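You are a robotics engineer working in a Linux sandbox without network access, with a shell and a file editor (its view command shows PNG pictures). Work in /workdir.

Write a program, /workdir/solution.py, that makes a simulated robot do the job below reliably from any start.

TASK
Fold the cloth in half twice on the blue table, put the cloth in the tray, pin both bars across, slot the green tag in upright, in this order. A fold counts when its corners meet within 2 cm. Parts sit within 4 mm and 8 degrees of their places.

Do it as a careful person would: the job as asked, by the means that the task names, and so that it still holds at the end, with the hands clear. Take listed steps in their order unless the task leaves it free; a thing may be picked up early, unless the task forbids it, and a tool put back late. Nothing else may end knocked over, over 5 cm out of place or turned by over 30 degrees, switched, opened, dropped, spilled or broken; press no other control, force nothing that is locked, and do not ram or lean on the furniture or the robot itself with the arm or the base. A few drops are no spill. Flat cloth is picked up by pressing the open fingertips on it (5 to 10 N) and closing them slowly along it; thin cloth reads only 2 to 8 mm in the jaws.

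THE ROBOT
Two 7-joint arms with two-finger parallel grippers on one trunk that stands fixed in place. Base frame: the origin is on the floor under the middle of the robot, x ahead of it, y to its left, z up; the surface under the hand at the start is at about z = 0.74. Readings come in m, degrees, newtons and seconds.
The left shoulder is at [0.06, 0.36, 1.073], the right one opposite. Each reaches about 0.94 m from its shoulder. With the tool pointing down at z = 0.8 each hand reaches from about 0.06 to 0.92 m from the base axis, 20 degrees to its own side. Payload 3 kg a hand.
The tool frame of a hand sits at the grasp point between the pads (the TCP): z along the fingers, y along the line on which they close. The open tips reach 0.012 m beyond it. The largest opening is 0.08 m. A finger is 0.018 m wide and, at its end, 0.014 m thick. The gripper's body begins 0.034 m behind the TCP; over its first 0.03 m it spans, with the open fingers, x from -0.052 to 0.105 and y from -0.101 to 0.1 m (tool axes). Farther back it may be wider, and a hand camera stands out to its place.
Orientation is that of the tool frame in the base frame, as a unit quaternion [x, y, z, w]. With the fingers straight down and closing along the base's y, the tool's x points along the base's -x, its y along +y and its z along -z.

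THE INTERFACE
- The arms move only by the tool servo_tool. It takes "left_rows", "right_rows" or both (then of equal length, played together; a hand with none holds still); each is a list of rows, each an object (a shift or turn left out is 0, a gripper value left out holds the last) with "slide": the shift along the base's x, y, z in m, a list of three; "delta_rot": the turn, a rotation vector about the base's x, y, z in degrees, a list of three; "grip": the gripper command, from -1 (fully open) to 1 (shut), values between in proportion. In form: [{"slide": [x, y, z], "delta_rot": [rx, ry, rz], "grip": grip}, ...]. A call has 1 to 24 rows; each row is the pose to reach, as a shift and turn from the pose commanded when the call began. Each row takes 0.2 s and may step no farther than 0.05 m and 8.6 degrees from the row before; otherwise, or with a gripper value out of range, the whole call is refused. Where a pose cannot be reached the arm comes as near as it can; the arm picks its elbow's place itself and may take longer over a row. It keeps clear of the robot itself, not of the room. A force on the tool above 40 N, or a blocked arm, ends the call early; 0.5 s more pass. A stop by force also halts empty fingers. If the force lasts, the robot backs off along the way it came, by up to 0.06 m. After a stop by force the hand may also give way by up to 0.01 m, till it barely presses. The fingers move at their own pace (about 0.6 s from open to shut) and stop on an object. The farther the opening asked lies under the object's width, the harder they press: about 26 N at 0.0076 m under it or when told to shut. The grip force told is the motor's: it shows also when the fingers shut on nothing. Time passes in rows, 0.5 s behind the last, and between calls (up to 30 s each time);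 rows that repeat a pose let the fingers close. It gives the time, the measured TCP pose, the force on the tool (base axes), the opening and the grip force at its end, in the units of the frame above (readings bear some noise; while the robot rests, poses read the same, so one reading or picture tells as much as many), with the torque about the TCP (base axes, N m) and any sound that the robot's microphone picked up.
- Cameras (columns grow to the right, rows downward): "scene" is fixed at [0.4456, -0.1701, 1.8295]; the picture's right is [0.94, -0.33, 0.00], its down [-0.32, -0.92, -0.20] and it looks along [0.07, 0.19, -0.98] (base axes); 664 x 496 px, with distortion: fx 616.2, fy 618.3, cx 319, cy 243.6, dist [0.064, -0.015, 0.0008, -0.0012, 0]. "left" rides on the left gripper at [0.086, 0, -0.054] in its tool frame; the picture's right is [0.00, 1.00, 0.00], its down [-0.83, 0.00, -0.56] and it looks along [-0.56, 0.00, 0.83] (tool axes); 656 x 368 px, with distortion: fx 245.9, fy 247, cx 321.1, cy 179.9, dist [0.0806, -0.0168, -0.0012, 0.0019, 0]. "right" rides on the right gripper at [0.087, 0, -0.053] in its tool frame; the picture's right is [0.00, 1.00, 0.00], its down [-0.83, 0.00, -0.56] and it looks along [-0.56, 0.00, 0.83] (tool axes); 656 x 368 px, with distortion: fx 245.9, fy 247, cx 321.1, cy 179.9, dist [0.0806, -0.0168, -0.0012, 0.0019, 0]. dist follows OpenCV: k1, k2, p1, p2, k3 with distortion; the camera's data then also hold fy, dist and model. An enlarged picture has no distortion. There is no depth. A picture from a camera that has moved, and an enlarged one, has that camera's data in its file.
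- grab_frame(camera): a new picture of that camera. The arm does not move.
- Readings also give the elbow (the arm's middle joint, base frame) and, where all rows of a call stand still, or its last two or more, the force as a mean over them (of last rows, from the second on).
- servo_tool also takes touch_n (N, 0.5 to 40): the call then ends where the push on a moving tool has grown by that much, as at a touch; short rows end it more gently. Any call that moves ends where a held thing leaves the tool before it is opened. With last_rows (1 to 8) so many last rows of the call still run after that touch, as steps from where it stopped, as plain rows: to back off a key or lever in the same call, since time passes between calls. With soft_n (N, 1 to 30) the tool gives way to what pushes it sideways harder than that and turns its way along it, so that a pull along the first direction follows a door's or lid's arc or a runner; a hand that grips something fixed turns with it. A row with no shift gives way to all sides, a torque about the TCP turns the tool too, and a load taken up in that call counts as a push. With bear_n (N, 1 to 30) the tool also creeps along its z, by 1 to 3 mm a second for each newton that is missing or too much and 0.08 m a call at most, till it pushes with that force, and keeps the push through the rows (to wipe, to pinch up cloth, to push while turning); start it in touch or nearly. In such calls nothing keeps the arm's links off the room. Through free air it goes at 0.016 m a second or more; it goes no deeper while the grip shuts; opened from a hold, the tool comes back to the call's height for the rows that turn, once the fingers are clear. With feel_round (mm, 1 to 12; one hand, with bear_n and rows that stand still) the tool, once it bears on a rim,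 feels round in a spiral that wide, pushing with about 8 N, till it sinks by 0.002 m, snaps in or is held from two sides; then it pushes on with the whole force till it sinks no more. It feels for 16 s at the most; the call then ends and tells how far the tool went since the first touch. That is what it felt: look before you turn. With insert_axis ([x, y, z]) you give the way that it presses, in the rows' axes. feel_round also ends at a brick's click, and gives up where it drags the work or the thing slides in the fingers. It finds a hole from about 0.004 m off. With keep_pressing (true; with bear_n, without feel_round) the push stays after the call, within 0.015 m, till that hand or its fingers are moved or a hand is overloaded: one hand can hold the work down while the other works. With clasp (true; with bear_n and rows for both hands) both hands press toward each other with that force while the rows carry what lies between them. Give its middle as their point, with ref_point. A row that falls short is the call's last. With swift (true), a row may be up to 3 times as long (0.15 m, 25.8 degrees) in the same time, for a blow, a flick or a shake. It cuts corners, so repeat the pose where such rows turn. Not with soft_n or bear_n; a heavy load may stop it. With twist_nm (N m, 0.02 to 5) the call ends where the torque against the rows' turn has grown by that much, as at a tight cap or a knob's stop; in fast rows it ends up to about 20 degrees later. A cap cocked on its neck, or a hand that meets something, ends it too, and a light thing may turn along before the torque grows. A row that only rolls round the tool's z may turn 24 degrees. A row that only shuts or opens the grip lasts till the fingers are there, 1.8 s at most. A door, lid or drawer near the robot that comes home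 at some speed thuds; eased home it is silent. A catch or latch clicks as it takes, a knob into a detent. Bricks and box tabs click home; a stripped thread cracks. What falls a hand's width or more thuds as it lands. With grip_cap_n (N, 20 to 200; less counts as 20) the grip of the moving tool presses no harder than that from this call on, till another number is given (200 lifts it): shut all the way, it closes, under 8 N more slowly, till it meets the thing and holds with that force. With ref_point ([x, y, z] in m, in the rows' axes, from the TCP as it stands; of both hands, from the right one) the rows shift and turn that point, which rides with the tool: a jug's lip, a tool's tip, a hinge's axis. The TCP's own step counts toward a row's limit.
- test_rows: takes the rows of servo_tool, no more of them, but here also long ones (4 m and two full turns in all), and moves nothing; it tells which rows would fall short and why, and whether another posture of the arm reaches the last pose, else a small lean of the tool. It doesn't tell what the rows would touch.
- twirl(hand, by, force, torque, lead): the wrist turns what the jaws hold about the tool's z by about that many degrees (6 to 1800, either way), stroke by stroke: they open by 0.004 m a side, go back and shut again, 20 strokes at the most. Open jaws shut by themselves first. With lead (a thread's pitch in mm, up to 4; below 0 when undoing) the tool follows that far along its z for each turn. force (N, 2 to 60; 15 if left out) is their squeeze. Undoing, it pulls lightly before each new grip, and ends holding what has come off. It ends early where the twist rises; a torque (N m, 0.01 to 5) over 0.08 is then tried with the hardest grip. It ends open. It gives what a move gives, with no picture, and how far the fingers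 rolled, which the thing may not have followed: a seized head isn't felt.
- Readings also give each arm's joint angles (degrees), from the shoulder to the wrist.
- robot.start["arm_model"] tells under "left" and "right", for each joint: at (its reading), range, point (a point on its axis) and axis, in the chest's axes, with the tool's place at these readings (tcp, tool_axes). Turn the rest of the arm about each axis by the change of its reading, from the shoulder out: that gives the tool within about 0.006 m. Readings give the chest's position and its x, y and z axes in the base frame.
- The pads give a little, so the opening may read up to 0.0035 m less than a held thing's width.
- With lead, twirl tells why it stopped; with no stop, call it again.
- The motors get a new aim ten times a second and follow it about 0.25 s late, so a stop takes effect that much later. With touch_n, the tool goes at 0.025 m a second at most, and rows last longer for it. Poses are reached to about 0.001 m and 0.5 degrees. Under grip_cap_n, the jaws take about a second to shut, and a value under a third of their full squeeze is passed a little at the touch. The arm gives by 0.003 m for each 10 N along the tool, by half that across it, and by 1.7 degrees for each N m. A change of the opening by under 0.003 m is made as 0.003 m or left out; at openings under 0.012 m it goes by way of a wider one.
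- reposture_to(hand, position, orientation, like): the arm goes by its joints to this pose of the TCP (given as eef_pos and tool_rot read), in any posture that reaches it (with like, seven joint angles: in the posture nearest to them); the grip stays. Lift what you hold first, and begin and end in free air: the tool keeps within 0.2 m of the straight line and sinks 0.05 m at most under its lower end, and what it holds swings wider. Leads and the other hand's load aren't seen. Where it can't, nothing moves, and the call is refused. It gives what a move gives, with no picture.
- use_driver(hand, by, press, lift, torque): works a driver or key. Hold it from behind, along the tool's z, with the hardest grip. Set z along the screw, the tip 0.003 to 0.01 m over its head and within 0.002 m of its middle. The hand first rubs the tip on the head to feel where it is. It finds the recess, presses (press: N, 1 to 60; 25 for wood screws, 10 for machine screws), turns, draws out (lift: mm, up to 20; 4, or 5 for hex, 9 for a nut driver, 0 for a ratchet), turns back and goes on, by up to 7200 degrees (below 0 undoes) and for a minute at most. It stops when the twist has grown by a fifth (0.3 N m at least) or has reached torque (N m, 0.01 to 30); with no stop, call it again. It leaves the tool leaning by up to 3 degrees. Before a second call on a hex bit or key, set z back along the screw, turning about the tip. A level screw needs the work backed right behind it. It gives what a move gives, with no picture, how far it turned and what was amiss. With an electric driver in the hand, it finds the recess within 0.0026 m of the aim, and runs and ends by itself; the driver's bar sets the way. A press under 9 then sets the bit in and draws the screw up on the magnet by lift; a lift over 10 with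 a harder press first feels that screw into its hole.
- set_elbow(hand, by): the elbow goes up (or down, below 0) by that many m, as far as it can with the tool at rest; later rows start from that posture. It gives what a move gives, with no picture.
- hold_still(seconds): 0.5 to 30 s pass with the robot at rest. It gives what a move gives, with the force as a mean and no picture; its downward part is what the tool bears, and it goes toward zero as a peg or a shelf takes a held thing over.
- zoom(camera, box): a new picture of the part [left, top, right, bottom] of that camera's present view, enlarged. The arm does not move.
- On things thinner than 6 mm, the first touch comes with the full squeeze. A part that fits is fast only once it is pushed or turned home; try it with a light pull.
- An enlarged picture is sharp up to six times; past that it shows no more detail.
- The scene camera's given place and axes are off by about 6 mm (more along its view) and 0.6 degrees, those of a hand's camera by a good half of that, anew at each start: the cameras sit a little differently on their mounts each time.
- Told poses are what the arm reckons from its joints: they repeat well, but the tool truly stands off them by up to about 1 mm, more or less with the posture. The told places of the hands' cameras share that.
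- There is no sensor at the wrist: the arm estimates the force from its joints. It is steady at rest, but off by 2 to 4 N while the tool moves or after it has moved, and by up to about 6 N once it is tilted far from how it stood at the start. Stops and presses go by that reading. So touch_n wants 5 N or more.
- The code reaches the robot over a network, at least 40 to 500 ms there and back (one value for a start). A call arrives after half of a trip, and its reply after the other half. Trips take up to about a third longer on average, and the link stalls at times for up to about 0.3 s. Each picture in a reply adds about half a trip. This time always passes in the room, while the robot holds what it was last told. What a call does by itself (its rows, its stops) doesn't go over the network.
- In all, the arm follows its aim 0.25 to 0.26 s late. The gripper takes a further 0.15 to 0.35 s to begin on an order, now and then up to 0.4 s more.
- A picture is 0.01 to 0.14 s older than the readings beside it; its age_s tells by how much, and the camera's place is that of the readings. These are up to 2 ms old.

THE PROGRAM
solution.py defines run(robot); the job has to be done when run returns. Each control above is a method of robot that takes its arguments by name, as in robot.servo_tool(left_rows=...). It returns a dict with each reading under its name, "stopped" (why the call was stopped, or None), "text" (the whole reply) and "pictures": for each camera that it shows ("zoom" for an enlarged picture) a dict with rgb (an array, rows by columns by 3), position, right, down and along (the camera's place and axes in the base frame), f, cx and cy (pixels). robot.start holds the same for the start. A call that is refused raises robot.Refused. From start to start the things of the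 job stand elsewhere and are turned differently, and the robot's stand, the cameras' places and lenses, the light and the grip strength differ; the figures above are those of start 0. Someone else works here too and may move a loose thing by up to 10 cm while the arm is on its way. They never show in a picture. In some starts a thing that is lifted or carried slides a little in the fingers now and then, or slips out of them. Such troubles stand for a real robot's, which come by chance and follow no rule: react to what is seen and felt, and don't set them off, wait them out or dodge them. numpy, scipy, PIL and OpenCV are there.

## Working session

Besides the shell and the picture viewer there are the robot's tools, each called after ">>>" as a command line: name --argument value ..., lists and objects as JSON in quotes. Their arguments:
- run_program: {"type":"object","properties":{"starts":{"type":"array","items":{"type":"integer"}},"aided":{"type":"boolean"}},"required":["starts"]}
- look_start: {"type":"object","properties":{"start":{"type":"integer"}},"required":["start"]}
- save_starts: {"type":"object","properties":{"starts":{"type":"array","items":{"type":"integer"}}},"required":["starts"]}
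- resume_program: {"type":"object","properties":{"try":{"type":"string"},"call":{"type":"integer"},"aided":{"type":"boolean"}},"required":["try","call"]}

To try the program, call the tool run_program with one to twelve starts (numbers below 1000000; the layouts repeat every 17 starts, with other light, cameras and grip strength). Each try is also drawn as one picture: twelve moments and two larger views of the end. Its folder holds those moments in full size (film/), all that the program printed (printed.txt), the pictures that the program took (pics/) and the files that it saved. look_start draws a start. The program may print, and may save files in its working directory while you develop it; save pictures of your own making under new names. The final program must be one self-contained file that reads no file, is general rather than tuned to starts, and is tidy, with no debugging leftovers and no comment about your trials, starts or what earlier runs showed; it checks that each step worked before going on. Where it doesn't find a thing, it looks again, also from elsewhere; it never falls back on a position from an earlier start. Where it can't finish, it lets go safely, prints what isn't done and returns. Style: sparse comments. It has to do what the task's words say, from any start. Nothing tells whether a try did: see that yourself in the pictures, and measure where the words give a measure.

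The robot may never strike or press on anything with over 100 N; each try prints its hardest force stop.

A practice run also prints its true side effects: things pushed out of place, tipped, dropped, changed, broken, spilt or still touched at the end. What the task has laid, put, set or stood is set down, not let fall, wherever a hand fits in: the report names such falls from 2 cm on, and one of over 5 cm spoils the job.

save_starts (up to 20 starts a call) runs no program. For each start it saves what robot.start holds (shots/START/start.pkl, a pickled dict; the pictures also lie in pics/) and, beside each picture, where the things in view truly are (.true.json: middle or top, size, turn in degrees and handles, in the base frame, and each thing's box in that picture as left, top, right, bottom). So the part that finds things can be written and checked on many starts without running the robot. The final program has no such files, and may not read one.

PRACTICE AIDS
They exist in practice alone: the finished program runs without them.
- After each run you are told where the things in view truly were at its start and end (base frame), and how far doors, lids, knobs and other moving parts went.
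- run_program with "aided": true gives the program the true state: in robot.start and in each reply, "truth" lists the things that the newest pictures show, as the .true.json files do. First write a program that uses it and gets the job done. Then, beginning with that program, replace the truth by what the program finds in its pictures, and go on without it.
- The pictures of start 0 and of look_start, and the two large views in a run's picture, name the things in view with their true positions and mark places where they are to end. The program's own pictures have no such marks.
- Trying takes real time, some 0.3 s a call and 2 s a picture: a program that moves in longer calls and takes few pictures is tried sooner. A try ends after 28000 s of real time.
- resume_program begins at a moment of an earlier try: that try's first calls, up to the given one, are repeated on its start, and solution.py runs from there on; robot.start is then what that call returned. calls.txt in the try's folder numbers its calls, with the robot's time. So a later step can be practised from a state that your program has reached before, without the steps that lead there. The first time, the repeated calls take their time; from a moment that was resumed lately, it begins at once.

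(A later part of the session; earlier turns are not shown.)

>>> run_program --starts '[132,133,134,135,136,137]'

```text
start 132: the program ran to its end; ended at 436 s after 234 calls; force stops 0; side effects: none; picture: runs/116_start132/film.png
truly, at the start (base frame, m): cloth middle [0.51, -0.157, 0.741], its own corners [[0.377, 0.031, 0.741], [0.375, -0.329, 0.742], [0.635, -0.339, 0.741], [0.637, 0.02, 0.741]], 100% lying open; blue table top [0.649, 0.315, 0.74], turned -90.0 degrees; tray top [0.545, 0.215, 0.744], turned -90.0 degrees; keeper bar middle [0.697, -0.198, 0.748], turned -94.0 degrees; keeper bar middle [0.748, -0.159, 0.748], turned -92.0 degrees; green tag middle [0.705, 0.03, 0.78], turned -90.0 degrees; tray middle [0.539, 0.215, 0.767], turned -90.0 degrees; binding roll middle [0.46, 0.415, 0.756], turned 90.0 degrees; swatch pad middle [0.6, 0.415, 0.752], turned -180.0 degrees; brown mailer right inner wall middle [0.52, 0.514, 0.741], turned to 0.0 degrees (shut 90.0, open 0.0); red tag middle [0.765, 0.03, 0.78], turned -90.0 degrees; leaflet middle [0.843, 0.325, 0.873], turned -90.0 degrees; brown mailer right wall top middle [0.52, 0.545, 0.741], turned to 0.0 degrees (shut 90.0, open 0.0); brown mailer right outer wall middle [0.52, 0.578, 0.741], turned to 0.0 degrees (shut 90.0, open 0.0); brown mailer right front ear middle [0.428, 0.582, 0.741], turned to -0.0 degrees (shut 90.0, open 0.0)
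truly, at the end (base frame, m): cloth middle [0.549, 0.202, 0.751], its own corners [[0.462, 0.27, 0.748], [0.465, 0.264, 0.747], [0.47, 0.263, 0.745], [0.476, 0.267, 0.75]], 26% lying open; blue table top [0.649, 0.315, 0.74], turned -90.0 degrees; tray top [0.545, 0.215, 0.744], turned -90.0 degrees; keeper bar middle [0.495, 0.214, 0.783], turned -90.0 degrees; keeper bar middle [0.552, -0.079, 0.751], turned -89.0 degrees; green tag middle [0.705, 0.03, 0.78], turned -90.0 degrees; binding roll middle [0.46, 0.415, 0.756], turned 90.0 degrees; blue t-shirt middle [0.464, -0.744, 0.786], its own corners (two of the hem, then the upper outer ends) [[0.562, -0.786, 0.742], [0.53, -0.768, 0.741], [0.561, -0.704, 0.77], [0.56, -0.718, 0.744]], the middle of its top edge [0.405, -0.723, 0.819], 13% lying open; tray middle [0.539, 0.215, 0.767], turned -90.0 degrees
truly, parts that move: brown mailer right inner wall turns from 90 (shut) to 0 (open) degrees: 0 at the start, 0 to 0 on the way, 0 at the end; brown mailer right wall top turns from 90 (shut) to 0 (open) degrees: 0 at the start, 0 to 0 on the way, 0 at the end; brown mailer right outer wall turns from 90 (shut) to 0 (open) degrees: 0 at the start, 0 to 0 on the way, 0 at the end; brown mailer right front ear turns from 90 (shut) to 0 (open) degrees: -0 at the start, -0 to -0 on the way, -0 at the end; brown mailer right back ear turns from 90 (shut) to 0 (open) degrees: 0 at the start, 0 to 0 on the way, 0 at the end; brown mailer back wall turns from 90 (shut) to 0 (open) degrees: -0 at the start, -0 to -0 on the way, -0 at the end; brown mailer right lid wing turns from 90 (shut) to 0 (open) degrees: 0 at the start, 0 to 0 on the way, 0 at the end; brown mailer front wall turns from 90 (shut) to 0 (open)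 degrees: 0 at the start, 0 to 0 on the way, 0 at the end
Not done: pin both bars, slot the green tag (a bar is not to be seen).

start 133: the program ran to its end; ended at 469 s after 252 calls; force stops 0; side effects: none; picture: runs/116_start133/film.png
truly, at the start (base frame, m): cloth middle [0.53, -0.129, 0.741], its own corners [[0.395, 0.058, 0.741], [0.396, -0.302, 0.742], [0.656, -0.311, 0.741], [0.655, 0.049, 0.741]], 100% lying open; blue table top [0.649, 0.315, 0.74], turned -90.0 degrees; tray top [0.545, 0.215, 0.744], turned -90.0 degrees; keeper bar middle [0.713, -0.155, 0.748], turned 91.0 degrees; keeper bar middle [0.816, -0.103, 0.748], turned -80.0 degrees; green tag middle [0.705, 0.03, 0.78], turned -90.0 degrees; leaflet middle [0.843, 0.325, 0.873], turned -90.0 degrees; tray middle [0.539, 0.215, 0.767], turned -90.0 degrees; swatch pad middle [0.6, 0.415, 0.752], turned -180.0 degrees; binding roll middle [0.46, 0.415, 0.756], turned 90.0 degrees; brown mailer right inner wall middle [0.52, 0.514, 0.741], turned to 0.0 degrees (shut 90.0, open 0.0); red tag middle [0.765, 0.03, 0.78], turned -90.0 degrees; brown mailer right wall top middle [0.52, 0.545, 0.741], turned to 0.0 degrees (shut 90.0, open 0.0); brown mailer right back ear middle [0.612, 0.582, 0.741], turned to 0.0 degrees (shut 90.0, open 0.0); brown mailer right outer wall middle [0.52, 0.578, 0.741], turned to 0.0 degrees (shut 90.0, open 0.0); brown mailer right lid wing middle [0.706, 0.597, 0.741], turned to 0.0 degrees (shut 90.0, open 0.0)
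truly, at the end (base frame, m): cloth middle [0.55, 0.205, 0.748], its own corners [[0.464, 0.279, 0.748], [0.465, 0.267, 0.746], [0.471, 0.268, 0.745], [0.473, 0.269, 0.75]], 28% lying open; blue table top [0.649, 0.315, 0.74], turned -90.0 degrees; tray top [0.545, 0.211, 0.744], turned -90.0 degrees; keeper bar middle [0.495, 0.21, 0.783], turned 90.0 degrees; keeper bar middle [0.595, 0.21, 0.783], turned -90.0 degrees; green tag middle [0.409, 0.21, 0.779], turned -90.0 degrees; binding roll middle [0.46, 0.415, 0.756], turned 90.0 degrees; brown mailer right front ear middle [0.428, 0.582, 0.741], turned to -0.0 degrees (shut 90.0, open 0.0); brown mailer right inner wall middle [0.52, 0.514, 0.741], turned to 0.0 degrees (shut 90.0, open 0.0); brown mailer right wall top middle [0.52, 0.545, 0.741], turned to 0.0 degrees (shut 90.0, open 0.0); brown mailer right outer wall middle [0.52, 0.578, 0.741], turned to 0.0 degrees (shut 90.0, open 0.0); swatch pad middle [0.6, 0.415, 0.752], turned -180.0 degrees; blue t-shirt middle [0.464, -0.744, 0.786], its own corners (two of the hem, then the upper outer ends) [[0.562, -0.786, 0.742], [0.53, -0.768, 0.741], [0.561, -0.704, 0.77], [0.56, -0.718, 0.744]], the middle of its top edge [0.405, -0.723, 0.819], 13% lying open; brown mailer right back ear middle [0.612, 0.582, 0.741], turned to 0.0 degrees (shut 90.0, open 0.0); brown mailer front wall middle [0.427, 0.71, 0.741], turned to 0.0 degrees (shut 90.0, open 0.0); brown mailer middle [0.52, 0.71, 0.741], turned -90.0 degrees
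truly, parts that move: brown mailer right inner wall turns from 90 (shut) to 0 (open) degrees: 0 at the start, 0 to 0 on the way, 0 at the end; brown mailer right wall top turns from 90 (shut) to 0 (open) degrees: 0 at the start, 0 to 0 on the way, 0 at the end; brown mailer right back ear turns from 90 (shut) to 0 (open) degrees: 0 at the start, 0 to 0 on the way, 0 at the end; brown mailer right outer wall turns from 90 (shut) to 0 (open) degrees: 0 at the start, 0 to 0 on the way, 0 at the end; brown mailer right lid wing turns from 90 (shut) to 0 (open) degrees: 0 at the start, 0 to 0 on the way, 0 at the end; brown mailer right front ear turns from 90 (shut) to 0 (open) degrees: -0 at the start, -0 to -0 on the way, -0 at the end; brown mailer front wall turns from 90 (shut) to 0 (open) degrees: 0 at the start, 0 to 0 on the way, 0 at the end; brown mailer back wall turns from 90 (shut) to 0 (open) degrees: -0 at the start, -0 to -0 on the way, -0 at the end
Done.

start 134: the program ran to its end; ended at 468 s after 230 calls; force stops 0; side effects: none; picture: runs/116_start134/film.png
truly, at the start (base frame, m): cloth middle [0.515, -0.112, 0.741], its own corners [[0.381, 0.075, 0.741], [0.38, -0.285, 0.742], [0.64, -0.294, 0.741], [0.641, 0.065, 0.741]], 100% lying open; blue table top [0.649, 0.315, 0.74], turned -90.0 degrees; tray top [0.545, 0.215, 0.744], turned -90.0 degrees; keeper bar middle [0.759, -0.182, 0.748], turned -85.0 degrees; keeper bar middle [0.824, -0.206, 0.748], turned 93.0 degrees; green tag middle [0.705, 0.03, 0.78], turned -90.0 degrees; tray middle [0.539, 0.215, 0.767], turned -90.0 degrees; swatch pad middle [0.6, 0.415, 0.752], turned -180.0 degrees; binding roll middle [0.46, 0.415, 0.756], turned 90.0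 degrees; leaflet middle [0.843, 0.325, 0.873], turned -90.0 degrees; red tag middle [0.765, 0.03, 0.78], turned -90.0 degrees; brown mailer right inner wall middle [0.52, 0.513, 0.741], turned to 0.0 degrees (shut 90.0, open 0.0)
truly, at the end (base frame, m): cloth middle [0.555, 0.208, 0.748], its own corners [[0.466, 0.272, 0.748], [0.47, 0.269, 0.746], [0.473, 0.271, 0.745], [0.472, 0.265, 0.75]], 26% lying open; blue table top [0.649, 0.315, 0.74], turned -90.0 degrees; tray top [0.545, 0.215, 0.744], turned -90.0 degrees; keeper bar middle [0.494, 0.214, 0.783], turned -90.0 degrees; keeper bar middle [0.594, 0.215, 0.783], turned 90.0 degrees; green tag middle [0.41, 0.214, 0.779], turned -90.0 degrees; binding roll middle [0.46, 0.415, 0.756], turned 90.0 degrees; brown mailer right front ear middle [0.428, 0.582, 0.741], turned to -0.0 degrees (shut 90.0, open 0.0); brown mailer right inner wall middle [0.52, 0.513, 0.741], turned to 0.0 degrees (shut 90.0, open 0.0); brown mailer right wall top middle [0.52, 0.545, 0.741], turned to 0.0 degrees (shut 90.0, open 0.0); brown mailer right outer wall middle [0.52, 0.577, 0.741], turned to 0.0 degrees (shut 90.0, open 0.0); swatch pad middle [0.6, 0.415, 0.752], turned -180.0 degrees; blue t-shirt middle [0.464, -0.744, 0.786], its own corners (two of the hem, then the upper outer ends) [[0.562, -0.787, 0.742], [0.53, -0.768, 0.741], [0.561, -0.705, 0.77], [0.559, -0.718, 0.744]], the middle of its top edge [0.405, -0.723, 0.819], 13% lying open; brown mailer right back ear middle [0.612, 0.582, 0.741], turned to 0.0 degrees (shut 90.0, open 0.0); brown mailer front wall middle [0.427, 0.71, 0.741], turned to 0.0 degrees (shut 90.0, open 0.0); brown mailer middle [0.52, 0.71, 0.741], turned -90.0 degrees
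truly, parts that move: brown mailer right inner wall turns from 90 (shut) to 0 (open) degrees: 0 at the start, 0 to 0 on the way, 0 at the end; brown mailer right front ear turns from 90 (shut) to 0 (open) degrees: -0 at the start, -0 to -0 on the way, -0 at the end; brown mailer right wall top turns from 90 (shut) to 0 (open) degrees: 0 at the start, 0 to 0 on the way, 0 at the end; brown mailer right outer wall turns from 90 (shut) to 0 (open) degrees: 0 at the start, 0 to 0 on the way, 0 at the end; brown mailer front wall turns from 90 (shut) to 0 (open) degrees: 0 at the start, 0 to 0 on the way, 0 at the end; brown mailer right back ear turns from 90 (shut) to 0 (open) degrees: 0 at the start, 0 to 0 on the way, 0 at the end; brown mailer back wall turns from 90 (shut) to 0 (open) degrees: -0 at the start, -0 to -0 on the way, -0 at the end
Done.

start 135: the program ran to its end; ended at 663 s after 351 calls; force stops 0; side effects: none; picture: runs/116_start135/film.png
truly, at the start (base frame, m): cloth middle [0.53, -0.029, 0.741], its own corners [[0.395, 0.158, 0.741], [0.396, -0.202, 0.742], [0.656, -0.211, 0.741], [0.655, 0.149, 0.741]], 100% lying open; blue table top [0.649, 0.415, 0.74], turned -90.0 degrees; tray top [0.545, 0.315, 0.744], turned -90.0 degrees; keeper bar middle [0.819, -0.137, 0.748], turned 84.0 degrees; keeper bar middle [0.696, -0.076, 0.748], turned 87.0 degrees; green tag middle [0.705, 0.13, 0.78], turned -90.0 degrees; tray middle [0.539, 0.315, 0.767], turned -90.0 degrees; swatch pad middle [0.6, 0.515, 0.752], turned -180.0 degrees; leaflet middle [0.843, 0.425, 0.873], turned -90.0 degrees; binding roll middle [0.46, 0.515, 0.756], turned 90.0 degrees; red tag middle [0.765, 0.13, 0.78], turned -90.0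 degrees; label roll middle [0.89, -0.105, 0.76], turned 90.0 degrees; label roll middle [0.898, -0.18, 0.76], turned 90.0 degrees; label roll middle [0.898, -0.03, 0.76], turned 90.0 degrees; brown mailer right inner wall middle [0.52, 0.614, 0.741], turned to 0.0 degrees (shut 90.0, open 0.0); brown mailer right wall top middle [0.52, 0.645, 0.741], turned to 0.0 degrees (shut 90.0, open 0.0)
truly, at the end (base frame, m): cloth middle [0.549, 0.313, 0.751], its own corners [[0.46, 0.379, 0.748], [0.47, 0.372, 0.747], [0.47, 0.369, 0.745], [0.47, 0.374, 0.75]], 27% lying open; blue table top [0.649, 0.415, 0.74], turned -90.0 degrees; tray top [0.547, 0.321, 0.744], turned -88.0 degrees; keeper bar middle [0.596, 0.324, 0.783], turned 92.0 degrees; keeper bar middle [0.496, 0.32, 0.783], turned 92.0 degrees; green tag middle [0.411, 0.316, 0.779], turned -88.0 degrees; binding roll middle [0.46, 0.515, 0.756], turned 90.0 degrees; blue t-shirt middle [0.464, -0.644, 0.786], its own corners (two of the hem, then the upper outer ends) [[0.562, -0.686, 0.742], [0.53, -0.668, 0.741], [0.561, -0.604, 0.77], [0.56, -0.618, 0.744]], the middle of its top edge [0.405, -0.623, 0.819], 13% lying open; brown mailer right inner wall middle [0.52, 0.614, 0.741], turned to 0.0 degrees (shut 90.0, open 0.0); swatch pad middle [0.6, 0.515, 0.752], turned -180.0 degrees; brown mailer right wall top middle [0.52, 0.645, 0.741], turned to 0.0 degrees (shut 90.0, open 0.0); brown mailer right front ear middle [0.428, 0.682, 0.741], turned to -0.0 degrees (shut 90.0, open 0.0); brown mailer right outer wall middle [0.52, 0.678, 0.741], turned to 0.0 degrees (shut 90.0, open 0.0); tray middle [0.541, 0.321, 0.767], turned -88.0 degrees; brown mailer right back ear middle [0.611, 0.682,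 0.741], turned to 0.0 degrees (shut 90.0, open 0.0); brown mailer front wall middle [0.427, 0.81, 0.741], turned to 0.0 degrees (shut 90.0, open 0.0)
truly, parts that move: brown mailer right inner wall turns from 90 (shut) to 0 (open) degrees: 0 at the start, 0 to 0 on the way, 0 at the end; brown mailer right wall top turns from 90 (shut) to 0 (open) degrees: 0 at the start, 0 to 0 on the way, 0 at the end; brown mailer right outer wall turns from 90 (shut) to 0 (open) degrees: 0 at the start, 0 to 0 on the way, 0 at the end; brown mailer right back ear turns from 90 (shut) to 0 (open) degrees: 0 at the start, 0 to 0 on the way, 0 at the end; brown mailer front wall turns from 90 (shut) to 0 (open) degrees: 0 at the start, 0 to 0 on the way, 0 at the end; brown mailer right front ear turns from 90 (shut) to 0 (open) degrees: -0 at the start, -0 to -0 on the way, -0 at the end
Done.

start 136: the program ran to its end; ended at 455 s after 232 calls; force stops 0; side effects: none; picture: runs/116_start136/film.png
truly, at the start (base frame, m): cloth middle [0.53, -0.129, 0.741], its own corners [[0.395, 0.058, 0.741], [0.396, -0.302, 0.742], [0.656, -0.311, 0.741], [0.655, 0.049, 0.741]], 100% lying open; blue table top [0.649, 0.315, 0.74], turned -90.0 degrees; tray top [0.545, 0.215, 0.744], turned -90.0 degrees; keeper bar middle [0.703, -0.179, 0.748], turned -86.0 degrees; keeper bar middle [0.805, -0.166, 0.748], turned -99.0 degrees; green tag middle [0.705, 0.03, 0.78], turned -90.0 degrees; tray middle [0.539, 0.215, 0.767], turned -90.0 degrees; swatch pad middle [0.6, 0.415, 0.752], turned -180.0 degrees; binding roll middle [0.46, 0.415, 0.756], turned 90.0 degrees; leaflet middle [0.843, 0.325, 0.873], turned -90.0 degrees; red tag middle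 [0.765, 0.03, 0.78], turned -90.0 degrees; brown mailer right inner wall middle [0.52, 0.514, 0.741], turned to 0.0 degrees (shut 90.0, open 0.0); brown mailer right wall top middle [0.52, 0.545, 0.741], turned to 0.0 degrees (shut 90.0, open 0.0); brown mailer right outer wall middle [0.52, 0.578, 0.741], turned to 0.0 degrees (shut 90.0, open 0.0); brown mailer right back ear middle [0.612, 0.582, 0.741], turned to 0.0 degrees (shut 90.0, open 0.0)
truly, at the end (base frame, m): cloth middle [0.555, 0.209, 0.748], its own corners [[0.47, 0.28, 0.747], [0.469, 0.27, 0.747], [0.474, 0.27, 0.745], [0.483, 0.277, 0.75]], 28% lying open; blue table top [0.649, 0.315, 0.74], turned -90.0 degrees; tray top [0.545, 0.215, 0.744], turned -90.0 degrees; keeper bar middle [0.495, 0.216, 0.783], turned -90.0 degrees; keeper bar middle [0.596, 0.216, 0.783], turned -90.0 degrees; green tag middle [0.41, 0.216, 0.779], turned -90.0 degrees; binding roll middle [0.46, 0.415, 0.756], turned 90.0 degrees; brown mailer right front ear middle [0.428, 0.582, 0.741], turned to -0.0 degrees (shut 90.0, open 0.0); brown mailer right inner wall middle [0.52, 0.514, 0.741], turned to 0.0 degrees (shut 90.0, open 0.0); brown mailer right wall top middle [0.52, 0.545, 0.741], turned to 0.0 degrees (shut 90.0, open 0.0); brown mailer right outer wall middle [0.52, 0.578, 0.741], turned to 0.0 degrees (shut 90.0, open 0.0); swatch pad middle [0.6, 0.415, 0.752], turned -180.0 degrees; blue t-shirt middle [0.464, -0.744, 0.786], its own corners (two of the hem, then the upper outer ends) [[0.562, -0.786, 0.742], [0.53, -0.768, 0.741], [0.561, -0.704, 0.77], [0.56, -0.718, 0.744]], the middle of its top edge [0.405, -0.723, 0.819], 13% lying open; brown mailer front wall middle [0.427, 0.71, 0.741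], turned to 0.0 degrees (shut 90.0, open 0.0); brown mailer right back ear middle [0.612, 0.582, 0.741], turned to 0.0 degrees (shut 90.0, open 0.0); brown mailer middle [0.52, 0.71, 0.741], turned -90.0 degrees
truly, parts that move: brown mailer right inner wall turns from 90 (shut) to 0 (open) degrees: 0 at the start, 0 to 0 on the way, 0 at the end; brown mailer right wall top turns from 90 (shut) to 0 (open) degrees: 0 at the start, 0 to 0 on the way, 0 at the end; brown mailer right outer wall turns from 90 (shut) to 0 (open) degrees: 0 at the start, 0 to 0 on the way, 0 at the end; brown mailer right back ear turns from 90 (shut) to 0 (open) degrees: 0 at the start, 0 to 0 on the way, 0 at the end; brown mailer front wall turns from 90 (shut) to 0 (open) degrees: 0 at the start, 0 to 0 on the way, 0 at the end; brown mailer back wall turns from 90 (shut) to 0 (open) degrees: -0 at the start, -0 to -0 on the way, -0 at the end; brown mailer right front ear turns from 90 (shut) to 0 (open) degrees: -0 at the start, -0 to -0 on the way, -0 at the end
Done.

start 137: the program ran to its end; ended at 457 s after 256 calls; force stops 0; side effects: none; picture: runs/116_start137/film.png
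truly, at the start (base frame, m): cloth middle [0.53, -0.129, 0.741], its own corners [[0.395, 0.058, 0.741], [0.396, -0.302, 0.742], [0.656, -0.311, 0.741], [0.655, 0.049, 0.741]], 100% lying open; blue table top [0.649, 0.315, 0.74], turned -90.0 degrees; tray top [0.545, 0.215, 0.744], turned -90.0 degrees; keeper bar middle [0.702, -0.175, 0.748], turned -90.0 degrees; keeper bar middle [0.801, -0.192, 0.748], turned -79.0 degrees; green tag middle [0.705, 0.03, 0.78], turned -90.0 degrees; tray middle [0.539, 0.215, 0.767], turned -90.0 degrees; red tag middle [0.765, 0.03, 0.78], turned -90.0 degrees; leaflet middle [0.843, 0.325, 0.873], turned -90.0 degrees; swatch pad middle [0.6, 0.415, 0.752], turned -180.0 degrees; binding roll middle [0.46, 0.415, 0.756], turned 90.0 degrees
truly, at the end (base frame, m): cloth middle [0.547, 0.207, 0.753], its own corners [[0.461, 0.275, 0.747], [0.466, 0.267, 0.746], [0.464, 0.263, 0.745], [0.472, 0.268, 0.75]], 25% lying open; blue table top [0.649, 0.315, 0.74], turned -90.0 degrees; tray top [0.545, 0.215, 0.744], turned -90.0 degrees; keeper bar middle [0.494, 0.216, 0.783], turned -90.0 degrees; keeper bar middle [0.595, 0.216, 0.783], turned -90.0 degrees; green tag middle [0.41, 0.215, 0.779], turned -90.0 degrees; binding roll middle [0.46, 0.415, 0.756], turned 90.0 degrees; brown mailer right front ear middle [0.428, 0.582, 0.741], turned to -0.0 degrees (shut 90.0, open 0.0); brown mailer right inner wall middle [0.52, 0.513, 0.741], turned to 0.0 degrees (shut 90.0, open 0.0); brown mailer right wall top middle [0.52, 0.545, 0.741], turned to 0.0 degrees (shut 90.0, open 0.0); brown mailer right outer wall middle [0.52, 0.577, 0.741], turned to 0.0 degrees (shut 90.0, open 0.0); swatch pad middle [0.6, 0.415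, 0.752], turned -180.0 degrees; blue t-shirt middle [0.464, -0.744, 0.786], its own corners (two of the hem, then the upper outer ends) [[0.562, -0.787, 0.742], [0.53, -0.768, 0.741], [0.561, -0.705, 0.77], [0.559, -0.718, 0.744]], the middle of its top edge [0.405, -0.723, 0.819], 13% lying open; brown mailer front wall middle [0.427, 0.71, 0.741], turned to 0.0 degrees (shut 90.0, open 0.0); brown mailer right back ear middle [0.612, 0.582, 0.741], turned to 0.0 degrees (shut 90.0, open 0.0); brown mailer middle [0.52, 0.71, 0.741], turned -90.0 degrees
truly, parts that move: brown mailer right inner wall turns from 90 (shut) to 0 (open) degrees: 0 at the start, 0 to 0 on the way, 0 at the end; brown mailer right wall top turns from 90 (shut) to 0 (open) degrees: 0 at the start, 0 to 0 on the way, 0 at the end; brown mailer right outer wall turns from 90 (shut) to 0 (open) degrees: 0 at the start, 0 to 0 on the way, 0 at the end; brown mailer right back ear turns from 90 (shut) to 0 (open) degrees: 0 at the start, 0 to 0 on the way, 0 at the end; brown mailer back wall turns from 90 (shut) to 0 (open) degrees: -0 at the start, -0 to -0 on the way, -0 at the end; brown mailer right lid wing turns from 90 (shut) to 0 (open) degrees: 0 at the start, 0 to 0 on the way, 0 at the end; brown mailer right front ear turns from 90 (shut) to 0 (open) degrees: -0 at the start, -0 to -0 on the way, -0 at the end; brown mailer front wall turns from 90 (shut) to 0 (open) degrees: 0 at the start, 0 to 0 on the way, 0 at the end
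Done.
```

```bash
cd /workdir; cp solution.py fallback_116.py; cp -r src src_bak11; ls runs/116_start132; head -5 runs/116_start132/calls.txt | cut -c1-200; for s in 132 133 135; do echo == $s; grep -niE "left the|stopped|refus" runs/116_start$s/calls.txt | cut -c1-220; done; tail -32 runs/116_start132/calls.txt | cut -c1-160
```

```text
calls.txt
film
film.png
pics
printed.txt
solution.py
1 3.0 s servo_tool
2 5.1 s reposture_to
3 5.3 s grab_frame
4 9.1 s servo_tool
5 9.3 s grab_frame
== 132
== 133
== 135
203 384.4 s servo_tool
204 385.7 s servo_tool
205 387.6 s servo_tool
206 388.9 s servo_tool
207 389.1 s grab_frame
208 391.0 s servo_tool
209 394.1 s servo_tool
210 397.4 s servo_tool
211 397.6 s grab_frame
212 401.8 s servo_tool
213 402.9 s servo_tool
214 404.3 s servo_tool
215 405.9 s servo_tool
216 407.0 s servo_tool
217 410.5 s servo_tool
218 410.7 s grab_frame
219 412.6 s servo_tool
220 412.8 s grab_frame
221 415.6 s servo_tool
222 415.8 s grab_frame
223 418.4 s servo_tool
224 418.5 s grab_frame
225 421.5 s servo_tool
226 421.7 s grab_frame
227 424.1 s servo_tool
228 424.3 s grab_frame
229 427.0 s servo_tool
230 427.2 s grab_frame
231 428.7 s servo_tool
232 429.8 s servo_tool
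233 433.9 s servo_tool
234 435.6 s reposture_to
```

View /workdir/runs/116_start132/film.png

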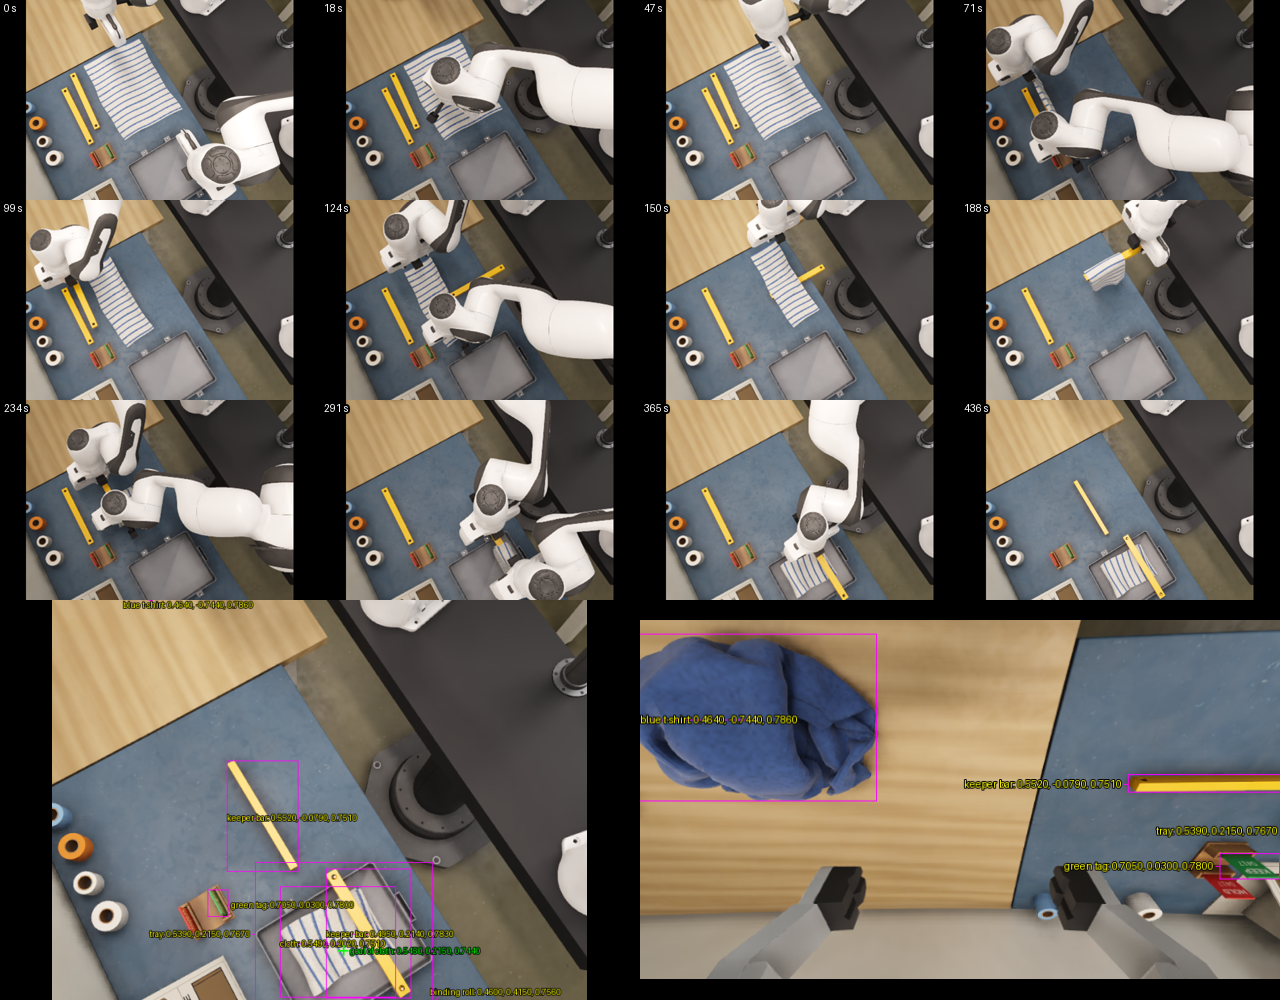

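```bash
cd /workdir; cat t_slips.py | head -30; python3 t_slips.py | tail -70 | cut -c1-210
```

```text
import glob,re
n=0
for d in sorted(glob.glob('runs/*')):
    if int(d[5:8])<80: continue
    try: L=open(d+'/log.txt').read().split('\n')
    except: continue
    n+=1; step='';grip=0
    for i,l in enumerate(L):
        if 'STEP' in l: step=l.split()[2]
        if ' in hand [' in l or ' in hand None' in l: grip=float(l.split()[0])
        if 'held thing' in l and ' mv ' in l and ' w0.0' in l:
            m=re.search(r'mv (\w) \[([^\]]*)\]',l); print(d[5:],step,l.split()[0],'dt %.1f'%(float(l.split()[0])-grip),m[1],m[2],re.search(r'row \d+',l)[0])
print(n)
083_start6 pin_bars 320.0 dt 9.7 r  452.9 -223.9  834.3 row 2
087_start2  149.3 dt 149.3 r 644.8  -1.6 872.3 row 4
089_start2  309.8 dt 309.8 r  535.3 -165.9  858.8 row 8
090_start43 pin_bars 390.5 dt 30.1 r  623.9 -157.8  848.9 row 9
095_start30 hang_on_rod 199.4 dt 2.4 r  308.8 -130.   809.1 row 5
096_start54 hang_on_rod 245.4 dt 1.4 r 360.7 -85.8 797.8 row 4
096_start54 pin_bars 412.4 dt 1.4 r  500.8 -178.6  787.4 row 5
096_start59 pin_bars 465.3 dt 13.7 r 647.  -15.  834.2 row 10
096_start66 hang_on_rod 110.0 dt 1.5 r  765.5 -266.4  788.5 row 5
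096_start66 hang_on_rod 129.6 dt 3.7 r  646.5 -211.4  825.1 row 6
097_start76 hang_on_rod 90.5 dt 1.7 r  724.  -309.9  794.1 row 5
098_start0  20.3 dt 20.3 l 531.7  23.2 781.7 row 3
099_start0  331.7 dt 331.7 l 517.7  19.1 797.8 row 4
099_start0  351.6 dt 351.6 l 521.   16.2 784.6 row 3
099_start1  135.5 dt 135.5 l 584.6  10.5 787.9 row 4
100_start85 pin_bars 345.8 dt 10.4 r  509.3 -240.8  835.9 row 2
100_start85 pin_bars 363.5 dt 4.2 r  577.5 -250.3  795.3 row 11
100_start85 slot_tag 606.3 dt 167.5 l 431.1 -99.1 863.  row 3
100_start85 slot_tag 638.1 dt 199.3 l 425.   11.5 862.9 row 4
100_start87 hang_on_rod 99.7 dt 2.1 r  743.8 -333.   795.  row 5
101_start111 pin_bars 398.8 dt 13.5 r  579.5 -155.3  836.  row 3
101_start114 hang_on_rod 194.6 dt 1.7 r 320.4 -67.  804.7 row 5
105_start120 hang_on_rod 165.5 dt 2.4 r  316.5 -116.7  858.6 row 9
105_start121 pin_bars 558.1 dt 2.7 r  499.3 -325.7  794.9 row 1
105_start121 pin_bars 577.2 dt 1.8 r  495.3 -328.2  789.7 row 5
107_start23 hang_on_rod 165.5 dt 1.8 r  315.8 -115.1  801.  row 4
107_start27 hang_on_rod 157.3 dt 2.0 r 364.2 -64.5 835.2 row 7
108_start17 lay_out_rod 93.6 dt 4.3 r  509.9 -237.6  795.8 row 9
113_start45 hang_on_rod 114.0 dt 29.9 l 578.4  61.6 760.3 row 4
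114_start40 hang_on_rod 104.2 dt 2.2 r  693.  -246.3  794.6 row 5
114_start40 hang_on_rod 124.0 dt 2.1 r  693.9 -247.9  785.7 row 4
114_start40 hang_on_rod 246.5 dt 2.6 r  319.9 -119.   825.7 row 6
137
```

```bash
cd /workdir && wc -l src/*.py solution.py && cat src/a_base.py
```

```text
   145 src/a_base.py
   148 src/b_see.py
   262 src/c_find.py
   167 src/d_arms.py
    80 src/dbg.py
   740 src/e_job.py
    14 src/f_run.py
  1424 solution.py
  2980 total
"""Fold a cloth twice, lay it in the tray, pin both bars across it and slot the green tag in.

The second fold is made over one of the bars, which then carries the cloth to the tray.
"""
import re
from contextlib import suppress
from itertools import permutations, product

import cv2
import numpy as np
from scipy.ndimage import map_coordinates, median_filter
from scipy.optimize import least_squares
from scipy.spatial.transform import Rotation

X, Y, Z = np.eye(3)
HANDS = ("left", "right")
SIDE = {"left": 1, "right": -1}
SHOULDER = {"left": np.array([0.06, 0.36, 1.073]), "right": np.array([0.06, -0.36, 1.073])}
CAMERA = np.array([0.086, 0, -0.054])
CAMERA_AXES = np.array([[0, 1, 0], [-0.83, 0, -0.56], [-0.56, 0, 0.83]])
FINGER_ROW = 228
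STRETCH = 0.705

TABLE = 0.74
CLOTH = (0.26, 0.36)
BAR = (0.25, 0.022)
BAR_HEIGHT = 0.016
HOLE = 0.113
BAR_GRIP = TABLE + 0.0155
BAR_PITCH = -6
ROD_GRIP = 0.085
ROD_LEAD = 0.025
SPAN = 0.16
EDGE = 0.195
LEGS = 0.338
HEM_CREEP = 0.004
HANG = 0.995
MEET = 0.02
SLACKS = (0, 0.001, 0.002, 0.003)
TRAY = (0.257, 0.207)
RIM = TABLE + 0.035
PINS = (-0.05, 0.05)
POCKET = -0.135
TAG = (0.05, 0.07)
TAG_THICKNESS = 0.004
TAG_TOP = TABLE + 0.075
TAG_GRIP = TAG_TOP - 0.012


class GiveUp(Exception):
    """The job cannot be finished."""


class Mishap(Exception):
    """A move did not go as planned; the step may be tried again."""


def vec(*values):
    return np.array(values, float)


def unit(v):
    return v / np.linalg.norm(v)


def level(p, z):
    return vec(p[0], p[1], z)


def heading(yaw):
    return vec(np.cos(np.radians(yaw)), np.sin(np.radians(yaw)), 0)


def bearing(v):
    return float(np.degrees(np.arctan2(v[1], v[0])))


def wrap(angle, period=360):
    return (angle + period / 2) % period - period / 2


def spin(axis, angle):
    return Rotation.from_rotvec(axis * angle, degrees=True)


def facing(yaw, pitch=0.0):
    """Fingers down and closing across `yaw`; the camera rides behind, and rises with `pitch`."""
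    return spin(Z, yaw) * spin(Y, pitch + 180)


def yaw_of(turn):
    return bearing(turn.apply(Y)) - 90


def wrist_yaw(hand, turn):
    """The yaw of a turn, counted within the range that this wrist can sweep."""
    centre = -90 if hand == "left" else 70
    return centre + wrap(yaw_of(turn) - centre)


def opposed(hand, course, pitch):
    """The turn with which the hands face each other, the right one looking along `course`."""
    return facing(course - 180 * (hand == "left"), pitch)


def walk(offsets, step):
    """Evenly spaced points along a chain of offsets from the origin."""
    chain = np.array([np.zeros(3), *offsets])
    way = np.r_[0, np.cumsum(np.linalg.norm(np.diff(chain, axis=0), axis=1))]
    marks = np.linspace(0, way[-1], int(np.ceil(way[-1] / step)) + 1)[1:]
    return np.transpose([np.interp(marks, way, part) for part in chain.T])


def opening(width):
    return float(np.clip(1 - width / 0.04, -1, 1))


def outside(a, b, size):
    """Signed distance from the outline of a centred rectangle."""
    return np.maximum(np.abs(a) - size[0] / 2, np.abs(b) - size[1] / 2)


def gap_to(points, thing, size):
    """Signed distance from the outline of a thing, given as (middle, heading)."""
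    offset = points - thing[0]
    return outside(offset @ heading(thing[1]), offset @ heading(thing[1] + 90), size)


def stretch(hand, position, turn):
    """How far the wrist is from the shoulder in this pose."""
    along = turn.apply(Z)
    offset = position - 0.207 * along - SHOULDER[hand]
    return float(np.hypot(offset @ along, np.linalg.norm(np.cross(offset, along)) - 0.088))


def leaning(hand, position, turn, pivot, axis=None, most=40):
    """The pose, swung about the pivot no further than it takes to bring it within reach."""
    outward = np.cross(level(pivot - SHOULDER[hand], 0), Z)
    axis = unit(outward) if axis is None else axis * np.sign(axis @ outward)
    for angle in range(most + 1):
        swing = spin(axis, angle)
        pose = pivot + swing.apply(position - pivot), swing * turn
        if stretch(hand, *pose) <= STRETCH:
            break
    return pose
```

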